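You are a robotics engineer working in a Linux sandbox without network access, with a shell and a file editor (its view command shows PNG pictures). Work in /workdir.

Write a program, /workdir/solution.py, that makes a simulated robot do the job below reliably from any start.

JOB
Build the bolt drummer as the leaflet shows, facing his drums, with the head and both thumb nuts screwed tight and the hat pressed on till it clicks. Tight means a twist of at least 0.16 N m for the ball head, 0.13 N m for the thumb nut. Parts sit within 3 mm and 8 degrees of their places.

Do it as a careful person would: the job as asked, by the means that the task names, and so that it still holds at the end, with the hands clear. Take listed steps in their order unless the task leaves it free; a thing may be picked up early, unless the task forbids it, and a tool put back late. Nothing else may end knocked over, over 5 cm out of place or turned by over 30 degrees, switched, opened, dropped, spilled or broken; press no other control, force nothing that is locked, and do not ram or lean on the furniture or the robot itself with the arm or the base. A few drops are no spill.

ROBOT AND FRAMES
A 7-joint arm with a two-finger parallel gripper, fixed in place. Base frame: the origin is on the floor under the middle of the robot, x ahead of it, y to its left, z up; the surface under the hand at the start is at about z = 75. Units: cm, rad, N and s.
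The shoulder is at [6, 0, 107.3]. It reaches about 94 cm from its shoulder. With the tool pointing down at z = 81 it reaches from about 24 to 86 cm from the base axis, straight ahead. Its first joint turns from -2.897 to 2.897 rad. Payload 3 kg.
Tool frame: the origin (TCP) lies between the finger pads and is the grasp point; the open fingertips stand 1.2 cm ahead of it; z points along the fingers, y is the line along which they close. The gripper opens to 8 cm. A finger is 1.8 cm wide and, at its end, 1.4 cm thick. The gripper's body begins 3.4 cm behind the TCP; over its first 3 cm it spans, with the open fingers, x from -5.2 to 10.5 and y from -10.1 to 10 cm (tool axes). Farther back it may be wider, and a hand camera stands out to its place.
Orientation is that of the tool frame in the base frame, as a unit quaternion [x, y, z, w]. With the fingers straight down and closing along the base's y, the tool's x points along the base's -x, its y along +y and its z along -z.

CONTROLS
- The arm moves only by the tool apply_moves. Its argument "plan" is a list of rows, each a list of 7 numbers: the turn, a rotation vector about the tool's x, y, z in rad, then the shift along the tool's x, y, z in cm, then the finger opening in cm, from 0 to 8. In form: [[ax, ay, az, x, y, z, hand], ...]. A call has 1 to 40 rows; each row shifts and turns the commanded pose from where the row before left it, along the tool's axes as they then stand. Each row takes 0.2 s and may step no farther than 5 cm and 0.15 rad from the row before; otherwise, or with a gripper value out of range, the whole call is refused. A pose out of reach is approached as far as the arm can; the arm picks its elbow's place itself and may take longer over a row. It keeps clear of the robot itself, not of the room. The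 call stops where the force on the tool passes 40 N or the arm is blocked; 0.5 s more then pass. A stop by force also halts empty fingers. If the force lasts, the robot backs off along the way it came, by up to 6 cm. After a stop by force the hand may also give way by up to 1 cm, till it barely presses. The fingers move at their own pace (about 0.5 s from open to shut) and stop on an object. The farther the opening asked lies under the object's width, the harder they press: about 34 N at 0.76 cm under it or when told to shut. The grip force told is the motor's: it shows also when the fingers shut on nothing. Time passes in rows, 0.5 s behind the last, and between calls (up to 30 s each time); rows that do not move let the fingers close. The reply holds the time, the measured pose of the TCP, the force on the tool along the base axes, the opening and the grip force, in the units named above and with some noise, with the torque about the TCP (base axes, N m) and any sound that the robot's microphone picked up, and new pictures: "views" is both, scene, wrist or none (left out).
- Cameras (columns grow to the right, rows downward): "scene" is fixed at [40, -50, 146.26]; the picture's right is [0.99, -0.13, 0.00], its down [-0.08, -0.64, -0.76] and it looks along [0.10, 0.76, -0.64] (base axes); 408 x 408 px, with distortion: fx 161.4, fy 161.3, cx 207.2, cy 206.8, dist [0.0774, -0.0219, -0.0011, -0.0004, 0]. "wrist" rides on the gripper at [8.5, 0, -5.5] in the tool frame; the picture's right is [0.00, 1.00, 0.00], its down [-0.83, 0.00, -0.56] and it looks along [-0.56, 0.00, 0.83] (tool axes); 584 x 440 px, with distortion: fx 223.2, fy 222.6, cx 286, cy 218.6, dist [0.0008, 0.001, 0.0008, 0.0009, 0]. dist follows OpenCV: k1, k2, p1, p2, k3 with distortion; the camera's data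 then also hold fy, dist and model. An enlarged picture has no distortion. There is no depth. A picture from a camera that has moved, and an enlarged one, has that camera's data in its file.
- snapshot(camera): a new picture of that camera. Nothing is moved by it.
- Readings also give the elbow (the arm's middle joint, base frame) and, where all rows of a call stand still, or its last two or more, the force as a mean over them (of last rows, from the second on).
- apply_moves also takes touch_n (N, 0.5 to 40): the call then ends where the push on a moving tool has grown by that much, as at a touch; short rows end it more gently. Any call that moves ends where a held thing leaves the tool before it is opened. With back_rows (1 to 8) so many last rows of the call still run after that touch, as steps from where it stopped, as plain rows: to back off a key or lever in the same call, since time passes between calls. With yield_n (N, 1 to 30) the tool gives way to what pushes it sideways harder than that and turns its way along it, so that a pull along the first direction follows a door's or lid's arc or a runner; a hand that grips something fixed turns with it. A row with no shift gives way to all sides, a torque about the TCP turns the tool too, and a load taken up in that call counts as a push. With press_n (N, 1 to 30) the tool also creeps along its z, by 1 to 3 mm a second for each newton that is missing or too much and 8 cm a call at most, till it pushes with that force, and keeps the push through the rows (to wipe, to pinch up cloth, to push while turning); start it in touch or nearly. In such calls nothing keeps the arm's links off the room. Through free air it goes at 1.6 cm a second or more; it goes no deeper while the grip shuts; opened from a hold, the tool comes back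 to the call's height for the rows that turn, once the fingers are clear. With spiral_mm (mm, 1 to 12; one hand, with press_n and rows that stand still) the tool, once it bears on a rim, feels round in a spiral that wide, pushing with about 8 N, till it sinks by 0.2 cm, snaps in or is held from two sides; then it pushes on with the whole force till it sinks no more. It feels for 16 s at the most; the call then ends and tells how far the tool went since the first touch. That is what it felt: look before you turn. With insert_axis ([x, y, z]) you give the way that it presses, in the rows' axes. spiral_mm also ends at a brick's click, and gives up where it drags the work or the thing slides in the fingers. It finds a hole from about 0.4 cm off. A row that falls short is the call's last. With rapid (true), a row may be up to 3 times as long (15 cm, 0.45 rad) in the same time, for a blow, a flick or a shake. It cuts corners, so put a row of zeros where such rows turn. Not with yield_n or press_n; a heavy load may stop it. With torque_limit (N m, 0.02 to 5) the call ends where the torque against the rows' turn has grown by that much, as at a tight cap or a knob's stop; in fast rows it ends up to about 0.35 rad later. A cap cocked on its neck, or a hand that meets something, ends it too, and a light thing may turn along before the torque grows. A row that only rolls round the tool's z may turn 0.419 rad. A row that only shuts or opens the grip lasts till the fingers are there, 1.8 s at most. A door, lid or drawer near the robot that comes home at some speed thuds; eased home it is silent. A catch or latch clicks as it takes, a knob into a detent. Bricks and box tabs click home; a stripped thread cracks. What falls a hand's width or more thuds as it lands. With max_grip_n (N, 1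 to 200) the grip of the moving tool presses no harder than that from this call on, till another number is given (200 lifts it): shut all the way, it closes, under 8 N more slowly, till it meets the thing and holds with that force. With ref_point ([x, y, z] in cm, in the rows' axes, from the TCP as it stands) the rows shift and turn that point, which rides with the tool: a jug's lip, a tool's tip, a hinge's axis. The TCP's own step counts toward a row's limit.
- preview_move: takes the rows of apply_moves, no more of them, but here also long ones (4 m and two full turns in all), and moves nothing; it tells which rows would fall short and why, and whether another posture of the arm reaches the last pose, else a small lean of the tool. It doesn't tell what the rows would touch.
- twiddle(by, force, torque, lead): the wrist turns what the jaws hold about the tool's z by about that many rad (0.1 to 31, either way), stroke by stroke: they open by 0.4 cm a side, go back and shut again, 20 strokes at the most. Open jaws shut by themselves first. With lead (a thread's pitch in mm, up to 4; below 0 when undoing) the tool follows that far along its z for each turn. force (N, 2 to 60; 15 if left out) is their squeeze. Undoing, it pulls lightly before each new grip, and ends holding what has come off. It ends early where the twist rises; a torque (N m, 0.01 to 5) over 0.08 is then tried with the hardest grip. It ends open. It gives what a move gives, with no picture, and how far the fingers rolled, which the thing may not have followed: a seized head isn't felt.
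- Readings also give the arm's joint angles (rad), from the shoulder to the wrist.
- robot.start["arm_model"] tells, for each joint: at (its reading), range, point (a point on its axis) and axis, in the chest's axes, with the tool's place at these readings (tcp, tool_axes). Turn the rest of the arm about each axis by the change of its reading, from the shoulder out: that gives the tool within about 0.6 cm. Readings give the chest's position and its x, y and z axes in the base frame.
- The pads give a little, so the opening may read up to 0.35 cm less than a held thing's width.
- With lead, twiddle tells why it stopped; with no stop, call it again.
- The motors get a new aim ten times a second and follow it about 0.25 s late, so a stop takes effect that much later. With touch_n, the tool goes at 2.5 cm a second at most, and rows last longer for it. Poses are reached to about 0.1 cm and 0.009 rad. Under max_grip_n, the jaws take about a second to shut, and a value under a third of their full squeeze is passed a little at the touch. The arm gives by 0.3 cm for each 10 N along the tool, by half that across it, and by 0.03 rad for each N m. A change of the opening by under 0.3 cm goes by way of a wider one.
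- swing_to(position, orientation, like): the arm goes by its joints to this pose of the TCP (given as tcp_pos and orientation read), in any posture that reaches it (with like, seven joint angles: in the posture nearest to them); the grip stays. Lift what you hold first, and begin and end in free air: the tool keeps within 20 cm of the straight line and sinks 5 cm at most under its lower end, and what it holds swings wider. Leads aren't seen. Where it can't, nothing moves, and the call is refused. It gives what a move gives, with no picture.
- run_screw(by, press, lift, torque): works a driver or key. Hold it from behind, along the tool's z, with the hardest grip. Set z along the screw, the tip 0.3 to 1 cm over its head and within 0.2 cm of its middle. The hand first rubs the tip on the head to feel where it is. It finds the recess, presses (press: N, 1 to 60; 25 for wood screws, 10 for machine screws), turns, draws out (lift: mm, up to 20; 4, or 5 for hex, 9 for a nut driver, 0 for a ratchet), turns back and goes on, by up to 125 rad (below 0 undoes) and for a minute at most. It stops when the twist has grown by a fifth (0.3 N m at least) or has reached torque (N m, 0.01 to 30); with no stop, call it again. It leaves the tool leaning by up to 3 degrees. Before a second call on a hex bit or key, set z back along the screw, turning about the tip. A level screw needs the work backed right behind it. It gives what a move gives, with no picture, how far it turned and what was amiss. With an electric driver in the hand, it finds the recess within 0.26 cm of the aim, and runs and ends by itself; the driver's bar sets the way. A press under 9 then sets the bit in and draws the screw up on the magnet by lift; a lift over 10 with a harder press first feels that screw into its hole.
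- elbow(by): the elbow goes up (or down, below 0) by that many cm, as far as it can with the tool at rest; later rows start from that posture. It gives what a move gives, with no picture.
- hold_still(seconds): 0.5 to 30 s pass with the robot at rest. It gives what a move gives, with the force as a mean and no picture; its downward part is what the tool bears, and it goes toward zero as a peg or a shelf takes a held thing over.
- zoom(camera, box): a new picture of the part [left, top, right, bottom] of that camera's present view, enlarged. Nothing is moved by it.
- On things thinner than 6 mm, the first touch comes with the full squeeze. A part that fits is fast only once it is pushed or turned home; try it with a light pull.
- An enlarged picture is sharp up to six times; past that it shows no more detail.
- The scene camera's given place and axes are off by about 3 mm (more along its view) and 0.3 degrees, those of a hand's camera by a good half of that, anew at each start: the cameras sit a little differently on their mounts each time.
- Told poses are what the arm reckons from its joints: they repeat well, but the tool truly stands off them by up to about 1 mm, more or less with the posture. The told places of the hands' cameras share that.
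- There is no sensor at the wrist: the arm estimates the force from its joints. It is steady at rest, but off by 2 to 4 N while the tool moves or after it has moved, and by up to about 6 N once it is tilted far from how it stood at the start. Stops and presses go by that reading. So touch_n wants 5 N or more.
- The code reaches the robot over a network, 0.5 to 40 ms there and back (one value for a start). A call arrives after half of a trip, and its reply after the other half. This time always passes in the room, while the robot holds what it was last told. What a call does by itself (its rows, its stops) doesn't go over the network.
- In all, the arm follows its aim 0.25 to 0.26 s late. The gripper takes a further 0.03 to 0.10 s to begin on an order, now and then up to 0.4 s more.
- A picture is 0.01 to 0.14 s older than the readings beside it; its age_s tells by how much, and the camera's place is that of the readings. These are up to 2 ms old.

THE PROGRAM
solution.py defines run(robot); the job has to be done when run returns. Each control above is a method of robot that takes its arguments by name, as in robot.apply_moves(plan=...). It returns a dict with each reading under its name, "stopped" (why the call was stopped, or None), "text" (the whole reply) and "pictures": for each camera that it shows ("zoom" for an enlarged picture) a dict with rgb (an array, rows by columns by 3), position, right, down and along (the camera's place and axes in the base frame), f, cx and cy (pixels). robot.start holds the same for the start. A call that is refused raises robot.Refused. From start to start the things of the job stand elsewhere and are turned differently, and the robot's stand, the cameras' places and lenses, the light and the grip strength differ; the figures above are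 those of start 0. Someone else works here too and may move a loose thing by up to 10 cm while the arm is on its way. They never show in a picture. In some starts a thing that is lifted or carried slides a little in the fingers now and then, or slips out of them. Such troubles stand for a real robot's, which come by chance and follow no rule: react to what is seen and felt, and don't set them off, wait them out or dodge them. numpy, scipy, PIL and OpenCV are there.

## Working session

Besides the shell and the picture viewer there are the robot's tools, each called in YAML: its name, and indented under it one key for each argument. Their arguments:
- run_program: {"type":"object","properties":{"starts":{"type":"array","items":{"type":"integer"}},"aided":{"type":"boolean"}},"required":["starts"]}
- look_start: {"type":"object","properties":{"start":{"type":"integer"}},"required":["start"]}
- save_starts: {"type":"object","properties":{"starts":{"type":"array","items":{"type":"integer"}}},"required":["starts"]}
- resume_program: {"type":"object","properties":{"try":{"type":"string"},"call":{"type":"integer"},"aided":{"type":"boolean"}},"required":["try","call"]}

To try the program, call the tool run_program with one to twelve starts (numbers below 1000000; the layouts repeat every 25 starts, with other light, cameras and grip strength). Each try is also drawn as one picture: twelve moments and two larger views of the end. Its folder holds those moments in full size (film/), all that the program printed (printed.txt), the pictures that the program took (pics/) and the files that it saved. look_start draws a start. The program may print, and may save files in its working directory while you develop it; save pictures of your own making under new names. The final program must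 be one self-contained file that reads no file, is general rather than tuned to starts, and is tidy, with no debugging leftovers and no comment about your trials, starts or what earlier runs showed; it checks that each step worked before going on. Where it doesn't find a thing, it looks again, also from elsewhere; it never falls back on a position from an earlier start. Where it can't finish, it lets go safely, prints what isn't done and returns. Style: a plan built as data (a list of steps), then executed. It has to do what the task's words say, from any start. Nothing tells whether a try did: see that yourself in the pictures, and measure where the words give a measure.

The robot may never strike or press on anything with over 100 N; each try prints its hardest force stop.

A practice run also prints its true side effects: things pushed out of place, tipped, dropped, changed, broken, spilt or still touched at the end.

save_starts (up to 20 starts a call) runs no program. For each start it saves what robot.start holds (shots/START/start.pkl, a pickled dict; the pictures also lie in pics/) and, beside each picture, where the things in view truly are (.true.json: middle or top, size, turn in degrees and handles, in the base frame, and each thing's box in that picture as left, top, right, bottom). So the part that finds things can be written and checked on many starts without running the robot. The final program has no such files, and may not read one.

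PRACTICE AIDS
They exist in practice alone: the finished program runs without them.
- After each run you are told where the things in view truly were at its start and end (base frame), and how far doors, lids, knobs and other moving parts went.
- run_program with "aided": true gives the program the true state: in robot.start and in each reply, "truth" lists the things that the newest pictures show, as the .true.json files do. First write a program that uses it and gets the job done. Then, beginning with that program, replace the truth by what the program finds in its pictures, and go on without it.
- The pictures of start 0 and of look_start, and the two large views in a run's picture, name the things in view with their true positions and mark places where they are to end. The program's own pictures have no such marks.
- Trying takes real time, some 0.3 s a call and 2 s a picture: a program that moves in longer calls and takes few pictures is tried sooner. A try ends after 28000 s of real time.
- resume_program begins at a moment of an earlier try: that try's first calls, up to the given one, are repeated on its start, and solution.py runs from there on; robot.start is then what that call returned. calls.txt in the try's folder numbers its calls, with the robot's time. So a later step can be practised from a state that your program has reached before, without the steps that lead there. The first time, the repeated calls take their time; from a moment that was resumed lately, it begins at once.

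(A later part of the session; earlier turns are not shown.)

```bash
cd /workdir; ls; wc -l src/*.py
```

```text
dev
pics
runs
shots
solution.py
src
start0
   88 src/a_head.py
  213 src/b_shapes.py
  253 src/c_parts.py
  233 src/d_sight.py
  187 src/e_find.py
  113 src/f_reach.py
  164 src/g_arm.py
  142 src/h_bench.py
  206 src/i_plan.py
  418 src/j_build.py
   53 src/k_job.py
 2070 total
20:10 probes (0.09 rad) for thumb nut twist; dev/x_free.py logs free/seated twists; end pinch skews; head handles
```

```bash
cd /workdir; cat src/a_head.py src/b_shapes.py src/c_parts.py
```

```text
"""Builds the bolt drummer. Lengths are in cm, angles in rad, poses are 4 x 4 matrices."""
from collections import Counter
from contextlib import suppress
from dataclasses import dataclass
from functools import cache, cached_property
from itertools import cycle, groupby, product
from typing import NamedTuple

import cv2
import numpy as np
from scipy.optimize import linear_sum_assignment
from scipy.spatial import ConvexHull, KDTree
from scipy.spatial.transform import Rotation

X, Y, Z = np.eye(3)
deg = np.radians


# ---------------------------------------------------------------- poses

def shift(x=0.0, y=0.0, z=0.0):
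    pose = np.eye(4)
    pose[:3, 3] = x, y, z
    return pose


def turn(vector):
    """The pose that turns by a rotation vector."""
    pose = np.eye(4)
    pose[:3, :3] = cv2.Rodrigues(np.asarray(vector, float))[0]
    return pose


def frame(x, y, z, origin):
    pose = np.eye(4)
    pose[:3] = np.stack([x, y, z, origin], 1)
    return pose


def inverse(pose):
    return frame(*pose[:3, :3], -pose[:3, 3] @ pose[:3, :3])


def carry(pose, points):
    return np.asarray(points, float) @ pose[:3, :3].T + pose[:3, 3]


def placed(pose, origin):
    """The same orientation at another place."""
    return frame(*pose[:3, :3].T, origin)


def turn_between(a, b):
    """The rotation vector from pose a to pose b, in a's axes."""
    return Rotation.from_matrix(a[:3, :3].T @ b[:3, :3]).as_rotvec()


def length(v):
    return np.sqrt(np.sum(np.square(v), axis=-1))


def unit(v):
    return v / np.maximum(length(v), 1e-9)[..., None]


def angle(a, b):
    return float(np.arccos(np.clip(unit(a) @ unit(b), -1, 1)))


def wrap(a):
    return (a + np.pi) % (2 * np.pi) - np.pi


def aligning(a, b):
    """The shortest turn that takes direction a to direction b."""
    axis = np.cross(a, b)
    if length(axis) < 1e-6:
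        axis = np.cross(a, X if abs(a[0]) < 0.9 else Y)
    return turn(unit(axis) * angle(a, b))


def downward(heading, origin, lean=0.0):
    """The tool pointing down, its camera looking toward heading; lean lifts the fingers that way."""
    return shift(*origin) @ turn(Z * heading) @ turn(Y * (np.pi - lean))


def corners(x, y, z):
    return np.array([(a, b, c) for a in x for b in y for c in z], float)


# ---------------------------------------------------------------- solids
# Each solid tells the signed distance of points, its outline as seen from an eye
# (points and tangents), and points that cover its skin.

def stroke(a, b, step):
    count = max(1, round(float(length(b - a)) / step))
    points = a + (np.arange(count)[:, None] + 0.5) / count * (b - a)
    return points, np.tile(unit(b - a), (count, 1))


def ring(centre, axis, radius, step):
    count = max(8, round(2 * np.pi * radius / step))
    u, v = (X, Y) if axis is Z else aligning(Z, axis)[:3, :2].T
    a = np.arange(count)[:, None] * 2 * np.pi / count
    return centre + radius * (np.cos(a) * u + np.sin(a) * v), np.cos(a) * v - np.sin(a) * u


def joined(curves):
    return tuple(np.concatenate(c) for c in zip(*curves))


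class Lathe:
    """A turned body; its profile of (r, z) runs outward, up and inward again."""

    def __init__(self, *profile, at=np.eye(4)):
        self.a = np.array(profile, float)
        self.b = np.roll(self.a, -1, 0)
        wall = ((self.a[:, 0] > 0) | (self.b[:, 0] > 0)) & (length(self.b - self.a) > 0)
        self.a, self.b, self.at, self.back = self.a[wall], self.b[wall], at, inverse(at)

    def distance(self, points):
        p = carry(self.back, points)
        r, z = np.hypot(p[..., 0], p[..., 1]), p[..., 2]
        nearest, inside = np.inf, False
        for (r0, z0), (dr, dz) in zip(self.a, self.b - self.a):
            u, v = r - r0, z - z0
            t = np.clip((u * dr + v * dz) / (dr * dr + dz * dz), 0, 1)
            nearest = np.minimum(nearest, (u - t * dr) ** 2 + (v - t * dz) ** 2)
            if dz:
                inside = inside ^ (((v >= 0) != (v >= dz)) & (u < v * dr / dz))
        return np.where(inside, -1, 1) * np.sqrt(nearest)

    def outline(self, eye, step):
        x, y, height = carry(self.back, eye)
        curves = [ring(Z * z, Z, r, step) for r, z in self.a if r > 0]
        for (r0, z0), (r1, z1) in zip(self.a, self.b):
            if z1 - z0 > step / 2:
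                cosine = (r0 + (r1 - r0) / (z1 - z0) * (height - z0)) / max(np.hypot(x, y), 1e-6)
                for side in (-1, 1) if abs(cosine) < 1 else ():
                    a = np.arctan2(y, x) + side * np.arccos(cosine)
                    out = np.array([np.cos(a), np.sin(a), 0])
                    curves.append(stroke(r0 * out + z0 * Z, r1 * out + z1 * Z, step))
        points, tangents = joined(curves)
        return carry(self.at, points), tangents @ self.at[:3, :3].T

    def skin(self, step):
        rings = [p for a, b in zip(self.a, self.b) for p in np.linspace(a, b, 1 + int(length(b - a) / step), False)]
        return carry(self.at, np.concatenate([ring(Z * z, Z, r, step)[0] for r, z in rings]))


class Block:
    """The convex hull of some corners."""

    def __init__(self, points):
        hull = ConvexHull(points)
        self.planes = hull.equations[np.unique(hull.equations.round(6) + 0.0, axis=0, return_index=True)[1]]
        self.faces = hull.points[hull.simplices]
        self.edges = [hull.points[np.delete(hull.simplices[i], k)]
                      for i, others in enumerate(hull.neighbors) for k, j in enumerate(others)
                      if i < j and hull.equations[i, :3] @ hull.equations[j, :3] < 0.99]

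    @cached_property
    def rim(self):
        return np.unique(self.skin(1.5).round(3), axis=0)

    def distance(self, points):
        return (points @ self.planes[:, :3].T + self.planes[:, 3]).max(-1)

    def outline(self, eye, step):
        return joined([stroke(a, b, step) for a, b in self.edges])

    def skin(self, step):
        lines = [np.linspace(a, b, 2 + int(length(b - a) / step)) for a, b in self.edges]
        return np.concatenate(lines + [self.faces.mean(1)])


class Rod:
    """A rod with round ends; a ball where both ends are one."""

    def __init__(self, a, b, radius):
        self.a, self.b, self.radius = np.array(a, float), np.array(b, float), radius

    def distance(self, points):
        d, p = self.b - self.a, points - self.a
        t = np.clip(p @ d / max(d @ d, 1e-9), 0, 1)
        return length(p - t[..., None] * d) - self.radius

    def outline(self, eye, step):
        curves, ball = [], length(self.b - self.a) < 1e-6
        for end in (self.a,) if ball else (self.a, self.b):
            sine = self.radius / length(eye - end)
            sight = unit(eye - end)
            curves.append(ring(end + sight * self.radius * sine, sight, self.radius * np.sqrt(1 - sine ** 2), step))
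        for side in () if ball else (-1, 1):
            out = side * self.radius * unit(np.cross(self.b - self.a, eye - self.a))
            curves.append(stroke(self.a + out, self.b + out, step))
        return joined(curves)

    def skin(self, step):
        bands = np.linspace(-1.4, 1.4, 3 + int(3 * self.radius / step))
        ball = np.concatenate([ring(Z * self.radius * np.sin(a), Z, self.radius * np.cos(a), step)[0] for a in bands])
        spine = np.linspace(self.a, self.b, 1 + int(np.ceil(length(self.b - self.a) / step)))
        points = (spine[:, None] + ball).reshape(-1, 3)
        return points[self.distance(points) > -0.02]


class Wire:
    """A line through some points that shows as an edge from every side."""

    def __init__(self, *points):
        self.points = np.array(points, float)

    def distance(self, points):
        return np.zeros(points.shape[:-1])

    def outline(self, eye, step):
        return joined([stroke(a, b, step) for a, b in zip(self.points, self.points[1:])])

    def skin(self, step):
        return self.points


class Shape:
    """A union of solids, less a bore."""
    SIGHT_STEPS = np.concatenate([np.arange(0.04, 0.3, 0.05), np.arange(0.3, 2, 0.13), np.arange(2, 8, 0.22)])

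    def __init__(self, *solids, bore=None):
        self.solids, self.bore = solids, bore

    def distance(self, points):
        d = np.min([s.distance(points) for s in self.solids], 0)
        return np.maximum(d, -self.bore.distance(points)) if self.bore else d

    @cached_property
    def skin(self):
        return np.concatenate([s.skin(0.25) for s in self.solids])

    @cached_property
    def cloud(self):
        """A sparser skin."""
        return self.skin[np.unique(np.rint(self.skin / 0.22), axis=0, return_index=True)[1]]

    @cached_property
    def centre(self):
        return (self.skin.min(0) + self.skin.max(0)) / 2

    @cached_property
    def radius(self):
        return float(length(self.skin - self.centre).max())

    def hides(self, points, eye, steps):
        """Which of the points lie behind this shape for that eye."""
        rays = points[:, None] + steps[:, None] * unit(eye - points)[:, None]
        return (self.distance(rays) < -0.006).any(1)

    def covers(self, points, eye):
        """Which of some points off this shape it hides from that eye."""
        sights, hidden = unit(eye - points), np.zeros(len(points), bool)
        middle = ((self.centre - points) * sights).sum(1)
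        near = length(points + middle[:, None] * sights - self.centre) < self.radius
        points, sights, way = points[near], sights[near], np.maximum(middle[near] - self.radius, 0.05)
        gap = np.zeros(len(points))
        for _ in range(14):
            gap = self.distance(points + way[:, None] * sights)
            way += np.maximum(gap, 0)
        hidden[near] = gap < 0.02
        return hidden

    def outline(self, eye, step, wanted=None):
        points, tangents = joined([s.outline(eye, step) for s in self.solids + ((self.bore,) if self.bore else ())])
        keep = length(np.cross(tangents, unit(eye - points))) > 0.2
        if wanted:
            keep &= wanted(points)
        keep[keep] = np.abs(self.distance(points[keep])) < 0.004
        keep[keep] = ~self.hides(points[keep], eye, self.SIGHT_STEPS[self.SIGHT_STEPS < 2 * self.radius])
        return points[keep], tangents[keep]


def box(x, y, z):
    return Block(corners(x, y, z))


def tube(inner, outer, height, bevel):
    return Lathe((inner, 0), (outer - bevel, 0), (outer, bevel), (outer, height - bevel),
                 (outer - bevel, height), (inner, height))


def hexagon(flats, height, phase=0.0):
    a = phase + np.arange(6) * np.pi / 3
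    rim = flats / np.sqrt(3) * np.stack([np.cos(a), np.sin(a)], 1)
    return Block([(x, y, z) for x, y in rim for z in (0, height)])


def nut_bore(radius, height, bevel):
    wide = radius + bevel
    return Lathe((0, -0.1), (wide, -0.1), (wide, 0), (radius, bevel), (radius, height - bevel),
                 (wide, height), (wide, height + 0.1), (0, height + 0.1))


def both_sides(make):
    return [solid for side in (-1, 1) for solid in make(np.array([side, 1, 1]))]


# ---------------------------------------------------------------- the kit

class Pinch(NamedTuple):
    """Where the pads may take a part."""
    middle: tuple
    way: np.ndarray  # of closing
    width: float
    cost: float = 0.0
    skew: float = 0.0  # how far the part, lying on its side, turns as the fingers close


@dataclass(eq=False)
class Kind:
    """A kind of part. Its origin is the middle of its foot; its z runs up its bore."""
    shape: Shape
    pinches: list
    rests: list  # its directions that may point down when it lies loose
    handles: tuple = ()  # more pinches, good enough to move it to a better place
    stands: tuple = ()  # those that it may be put down with, where they are not its first two rests
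    sides: int = 0  # how many turns about z look alike; 0 where it is round
    flips: bool = False  # whether it is alike either way up
    warm: bool = False  # whether it is of brass or red
    pale_top: bool = False  # whether only the colour tells its top from its copper foot

    @cached_property
    def trunk(self):
        """Points on its main body."""
        return self.shape.solids[0].skin(1)

    @cached_property
    def height(self):
        return float(self.trunk[:, 2].max())

    @cached_property
    def alike(self):
        """The turns that leave it as it was."""
        count = self.sides or 24
        turns = [turn(Z * 2 * np.pi * i / count) for i in range(count)]
        return np.array(turns + [self.flip @ t for t in turns if self.flips])

    @cached_property
    def mouth(self):
        """The height of its bore's lower end."""
        return 0.0 if self.sides else float(self.shape.skin[np.hypot(*self.shape.skin[:, :2].T) < 0.9, 2].min())

    @cached_property
    def flip(self):
        return shift(z=self.height) @ turn(X * np.pi)

    @cache
    def postures(self, down):
        """The ways it may lie with that direction down on a level ground at height 0, its body over the origin."""
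        lying = aligning(np.array(down, float), -Z)
        middle = carry(lying, Z * self.height / 2)
        lying = shift(-middle[0], -middle[1], -carry(lying, self.shape.skin)[:, 2].min()) @ lying
        repeats = self.sides if down[:2] == (0, 0) else 1 + (self.flips and down[2] == 0)
        count = int(np.ceil(min(16 * self.shape.radius, 36) / repeats)) if repeats else 1
        return [turn(Z * 2 * np.pi * i / (count * max(repeats, 1))) @ lying for i in range(count)]


UP, OVER, SIDE = (0, 0, -1), (0, 0, 1), (1, 0, 0)


def sleeve(inner, outer, height, bevel, **traits):
    return Kind(Shape(tube(inner, outer, height, bevel)), [Pinch(Z * (height - min(0.45, height / 2)), X, 2 * outer)],
                [UP, SIDE], [Pinch(Z * height / 2, Z, height, 1)], flips=True, **traits)


def cymbal(radius):
    shape = Shape(Lathe((0.345, 0.3), (0.7, 0.3), (radius, 0), (radius, 0.15), (0.7, 0.44), (0.345, 0.46)))
    return Kind(shape, [Pinch(Z * 0.07, X, 2 * radius)], [UP, OVER], warm=True)


def leg(side):
    hip, knee, ankle = (side * np.array(p) for p in ((0.45, -0.8, 0.6), (1.4, -3.01, 0.81), (1.7, -3.33, -2.55)))
    foot = Block(side * corners((1.45, 1.98), (-4.2, -3.05), (-2.96, -2.6)))
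    return [Rod(hip, knee, 0.23), Rod(knee, ankle, 0.23), foot]


def drumming_arm(side):
    shoulder, elbow, hand, butt, tip = (side * np.array(p) for p in (
        (0.88, 0, 0.62), (2.6, -0.41, -0.99), (2.4, -2.6, -0.58), (2.24, -2.18, -0.39), (3.63, -5.14, -1.58)))
    return [Rod(shoulder, elbow, 0.195), Rod(elbow, hand, 0.195), Rod(shoulder, shoulder, 0.28),
            Rod(hand, hand, 0.31), Rod(butt, tip, 0.11)]


def limb_pinches(rods):
    """Pinches across single rods."""
    return [Pinch(rod.a + share * (rod.b - rod.a), way, 2 * rod.radius, 1.5) for rod in rods for share in (0.3, 0.75)
            for way in ring(np.zeros(3), unit(rod.b - rod.a), 1, 0.35)[0][:9]]


LEGS, ARMS = both_sides(leg), both_sides(drumming_arm)
KIT = {
    "brass sleeve": sleeve(0.345, 0.6, 2.5, 0.03, warm=True),
    "steel sleeve": sleeve(0.345, 0.6, 4.6, 0.03),
    "tall sleeve": sleeve(0.345, 0.6, 6.6, 0.03),
    "coil spring": sleeve(0.45, 0.685, 3.0, 0.07),
    "felt washer": sleeve(0.345, 0.7, 0.8, 0, warm=True),
    "wide washer": Kind(Shape(tube(0.44, 1.5, 0.25, 0)), [Pinch(Z * 0.12, X, 3.0)], [UP], flips=True),
    "small cymbal": cymbal(1.7),
    "large cymbal": cymbal(2.4),
    "thumb nut": Kind(
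        Shape(Lathe((0.335, 0), (0.84, 0), (0.89, 0.15), (0.89, 0.95), (0.84, 1.1), (0.335, 1.1))),
        [Pinch(Z * 0.7, X, 1.78)], [UP, SIDE], flips=True),
    "long nut": Kind(
        Shape(hexagon(1.7, 3.0, deg(30)), bore=nut_bore(0.44, 3.0, 0.08)),
        [Pinch(Z * 2.55, X, 1.7), Pinch(Z * 2.55, Y, 1.96, 0.5), Pinch(Z * 1.5, Y, 1.96, 0.6)],
        [UP, SIDE], [Pinch((0.4, 0, 1.5), Z, 3.0, 1 + 3 * abs(skew), skew) for skew in deg([-24, -12, 0, 12, 24])]
        + [Pinch(Z * 2.2, Y, 1.96, 1 + 3 * abs(skew), skew) for skew in deg([-31, -26, -14, 14, 26, 31])],
        sides=6, flips=True),
    "ball bearing": Kind(
        Shape(tube(0.85, 2.0, 1.2, 0.06), tube(1.2, 1.6, 1.2, 0)),
        [Pinch(Z * 0.6, X, 4.0)], [UP, SIDE], stands=(SIDE, (1, 0, 0.13)), flips=True),
    "copper drum": Kind(
        Shape(Lathe((0, 0), (1.33, 0), (1.33, 1.4), (1.39, 1.4), (1.39, 1.6), (0, 1.6))),
        [Pinch(Z * 1.1, X, 2.78)], [UP, SIDE, OVER], pale_top=True),
    "six-sided drum": Kind(
        Shape(hexagon(2.7, 1.4, deg(30)), Lathe((0, 1), (1.31, 1), (1.31, 1.6), (0, 1.6))),
        [Pinch(Z * 0.9, X, 2.7), Pinch(Z * 0.9, Y, 3.12, 0.6)], [UP, SIDE, OVER], sides=6),
    "leg nut": Kind(
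        Shape(hexagon(1.9, 1.2, deg(30)), *LEGS, bore=nut_bore(0.44, 1.2, 0.08)),
        [Pinch(Z * 0.65, X, 1.9)], [(0, 0.75, -1), UP, (0, 0.33, -1), (0, 1.1, -1), (0, -0.1, 1)],
        [Pinch((0, -3.05, 0.4), X, 3.36, 0.6), *limb_pinches(LEGS[:2] + LEGS[3:5])], stands=((0, 0.75, -1),), sides=1),
    "arm nut": Kind(
        Shape(hexagon(1.7, 1.1), *ARMS, bore=nut_bore(0.44, 1.1, 0.08)),
        [Pinch(Z * 0.6, Y, 1.7), Pinch((0, -1.2, -0.84), X, 5.55, 0.3)],
        [(0, 1.05, -1), (0, 0.11, -1), (0, 0.5, -1), (0, -0.5, 1)],
        limb_pinches(ARMS[:2] + ARMS[5:7]), stands=((0, 1.05, -1),), sides=1),
    "ball head": Kind(
        Shape(Rod((0, 0, 1.5), (0, 0, 1.5), 1.25), Lathe((0.42, 0), (0.7, 0), (0.7, 1), (0.42, 1)),
              Lathe((0, 2), (0.72, 2), (0.72, 2.52), (0.25, 2.52), (0.25, 2.85), (0.17, 3.05), (0, 3.05)),
              bore=Lathe((0.26, 2.52), (1, 2.52), (1, 3), (0.26, 3))),
        [Pinch(Z * 1.5, X, 2.5)], [UP, (1, 0, -0.2), (1, 0, 1.1)],
        [Pinch(Z * 1.5, unit(X + Z * slope), 2.5, 0.5) for slope in (-0.5, -0.35, -0.2, 0.2, 0.35, 0.5)]),
    "hat": Kind(
        Shape(Lathe((0, 0), (1.5, 0), (1.5, 0.16), (0.805, 0.16), (0.805, 1.06), (0.705, 1.16), (0, 1.16))),
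        [Pinch(Z * 0.75, X, 1.61), Pinch(Z * 0.08, X, 3.0, 0.5)], [UP, (1, 0, 0.75), OVER]),
}


@dataclass(eq=False)
class Part:
    name: str
    pose: np.ndarray
    support: float = 0.0  # the share of its outline that was seen
    proof: float = 0.0  # the length of that in cm, less what chance would give

    @property
    def worth(self):
        return self.proof * self.support

    @property
    def certain(self):
        return self.support > 0.4 and self.proof > 8

    @property
    def kind(self):
        return KIT[self.name]

    @property
    def body(self):
        return self.kind.shape, self.pose

    @property
    def middle(self):
        return carry(self.pose, Z * self.kind.height / 2)


# ---------------------------------------------------------------- the work place
# All is reckoned in the frame of the blue board: from its middle, x to the right, y toward the leaflet.

DESK, BOARD, PLATE = 75.0, 75.6, 76.6  # heights
FRONT = -21.7  # the desk's near edge
HERE = np.eye(4)


def post(x, y, radius, top):
    """A steel post with a threaded tip."""
    neck = top - 2 * radius - 0.58
    return Lathe((0, PLATE), (radius - 0.015, PLATE), (radius - 0.015, neck), (radius, neck), (radius, top - radius / 2),
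                 (radius - 0.1, top), (0, top), at=shift(x, y))


def cradle(side):
    wall = [(x, 0.7 + side[0] * y, z) for x in (-1.8, 1.8)
            for y, z in ((0.66, PLATE), (0.94, PLATE), (0.94, 77.43), (0.78, 77.43), (0.66, 77.25))]
    roller = Lathe((0, -0.2), (0.3, -0.2), (0.3, 1.6), (0, 1.6), at=shift(side[0] * 1.43, 0, 76.93) @ turn(-X * deg(90)))
    pin = Lathe((0, PLATE), (0.285, PLATE), (0.285, 80.08), (0.195, 80.2), (0, 80.2), at=shift(side[0] * 4.2, 3))
    return [Block(wall), roller, pin]


def peg(x, y, radius, shoulder, top):
    """A wooden peg; a part rests on its shoulder."""
    foot = [(2.1 * radius, BOARD), (2.1 * radius, shoulder)] if shoulder > BOARD else []
    profile = (0, BOARD), *foot, (radius, shoulder), (radius, top - 0.1), (radius - 0.08, top), (0, top)
    return Shape(Lathe(*profile, at=shift(x, y)))


PLATE_BLOCK = Block(np.vstack([corners((-10, 10), (-1, 11), (BOARD, PLATE - 0.08)),
                               corners((-9.92, 9.92), (-0.92, 10.92), (PLATE,))]))
IRONS = [post(0, 8.8, 0.4, 86.6), post(-8.21, 6.6, 0.3, 83.46), post(8.21, 6.6, 0.3, 84.49), *both_sides(cradle)]
PLINTH = Shape(PLATE_BLOCK, *IRONS)
PEGS = [(-28.5, 10, 0.38, 78.8, 79.6), (-20, 10, 0.38, BOARD, 76.4), (-14.5, 10, 0.36, BOARD, 76.2),
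        (15, 10, 0.37, 76.8, 77.35), (21.5, 10, 0.38, BOARD, 76.4), (27.5, 10, 0.28, 77.0, 77.4),
        (-29, 1, 0.28, 77.0, 77.4), (-21.5, 2.5, 0.28, BOARD, 76.4), (-15, 2.5, 0.28, BOARD, 76.4),
        (27.5, 1.5, 0.38, 77.6, 78.4), (20.5, -3.5, 0.28, BOARD, 76.4), (-27, -7.5, 0.28, 77.0, 77.4),
        (-7.5, -7, 0.27, 76.4, 76.8), (9, -7, 0.28, BOARD, 76.4)]
RACK = Shape(*(box((23.7, 27.3), y, (BOARD, 76.4)) for y in ((-10.45, -10.15), (-8.85, -8.55))),
             *(box(x, (-10.2, -8.8), (BOARD, 76.25)) for x in ((23.8, 24.35), (26.65, 27.2))))
FITTINGS = [(shape, HERE) for shape in (*map(Shape, IRONS), *(peg(*p) for p in PEGS), RACK)]
GROUND = [box((-150, 58), (FRONT, 80), (60, DESK)), box((-34, 34), (-14.5, 14.5), (DESK, BOARD)), PLATE_BLOCK]
BASE = Shape(*GROUND[1:], *IRONS, *(peg(*p).solids[0] for p in PEGS))
NEIGHBOURS = [Block([(x, y, z) for x in (-5.2, 35.7) for y, z in ((15.6, DESK), (30.8, 101.5), (45, 101.5), (45, DESK))]),
              box((-42, -5), (22, 37), (DESK, 78.5)),  # the leaflet, then the keyboard,
              box((36, 54), (8.7, 31), (DESK, 77.7)),  # the scale and what stands behind them
              box((-150, 60), (37, 80), (DESK, 130))]


def ground_under(points, margin=0.0):
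    x, y = np.abs(points[..., 0]) - margin, points[..., 1]
    on_plate, on_board = (x < 10) & (np.abs(y - 5) < 6 + margin), (x < 34) & (np.abs(y) < 14.5 + margin)
    return np.where(on_plate, PLATE, np.where(on_board, BOARD, DESK))


# ---------------------------------------------------------------- the hand, in the tool's frame

def pad_edges(opening):
    """The edges of the finger pads that the wrist camera sees."""
    lines = [[(0.9, 0.953, 0.7), (0.9, 0.949, -0.6)], [(0.9, 1.35, -0.706), (0.9, 1.0, -0.706)],
             [(0.8, 0.811, -0.712), (-0.8, 0.811, -0.712)], [(-0.86, 0.75, -0.671), (-0.86, 0.1, -0.671)],
             [(0.765, 0.1, 0.96), (0.765, 1.3, 0.96)]]
    return Shape(*[Wire(*(line + Y * opening / 2) * (1, side, 1)) for line in lines for side in (-1, 1)])


@cache
def fingers(opening):
    finger = np.vstack([corners((-0.9, 0.9), (0, 1.4), (1.2,)), corners((-0.92, 0.92), (0, 1.5), (-0.7,)),
                        corners((-1.1, 1.1), (0.3, 2.8), (-3.4,))])
    return Shape(*[Block((finger + Y * opening / 2) * (1, side, 1)) for side in (-1, 1)])


def slab(half_width, *profile):
    return Block([(x, y, z) for x, z in profile for y in (-half_width, half_width)])


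HAND = [slab(10.2, *((side * x, z) for side in (-1, 1) for x, z in ((1.7, -3.4), (2.2, -5), (2.7, -11)))),
        slab(1.7, (-5.3, -4.4), (-2, -4.4), (-2, -11), (-5.3, -11)),
        slab(2.3, (9.4, -4.8), (7.4, -6.2), (9.1, -8.5), (11, -7.2)),
        slab(2.3, (2, -9), (7.6, -6.4), (9.1, -8.5), (2, -12)),
        Block(np.vstack([ring(Z * z, Z, 5.2, 4)[0] for z in (-11, -27)]))]
```

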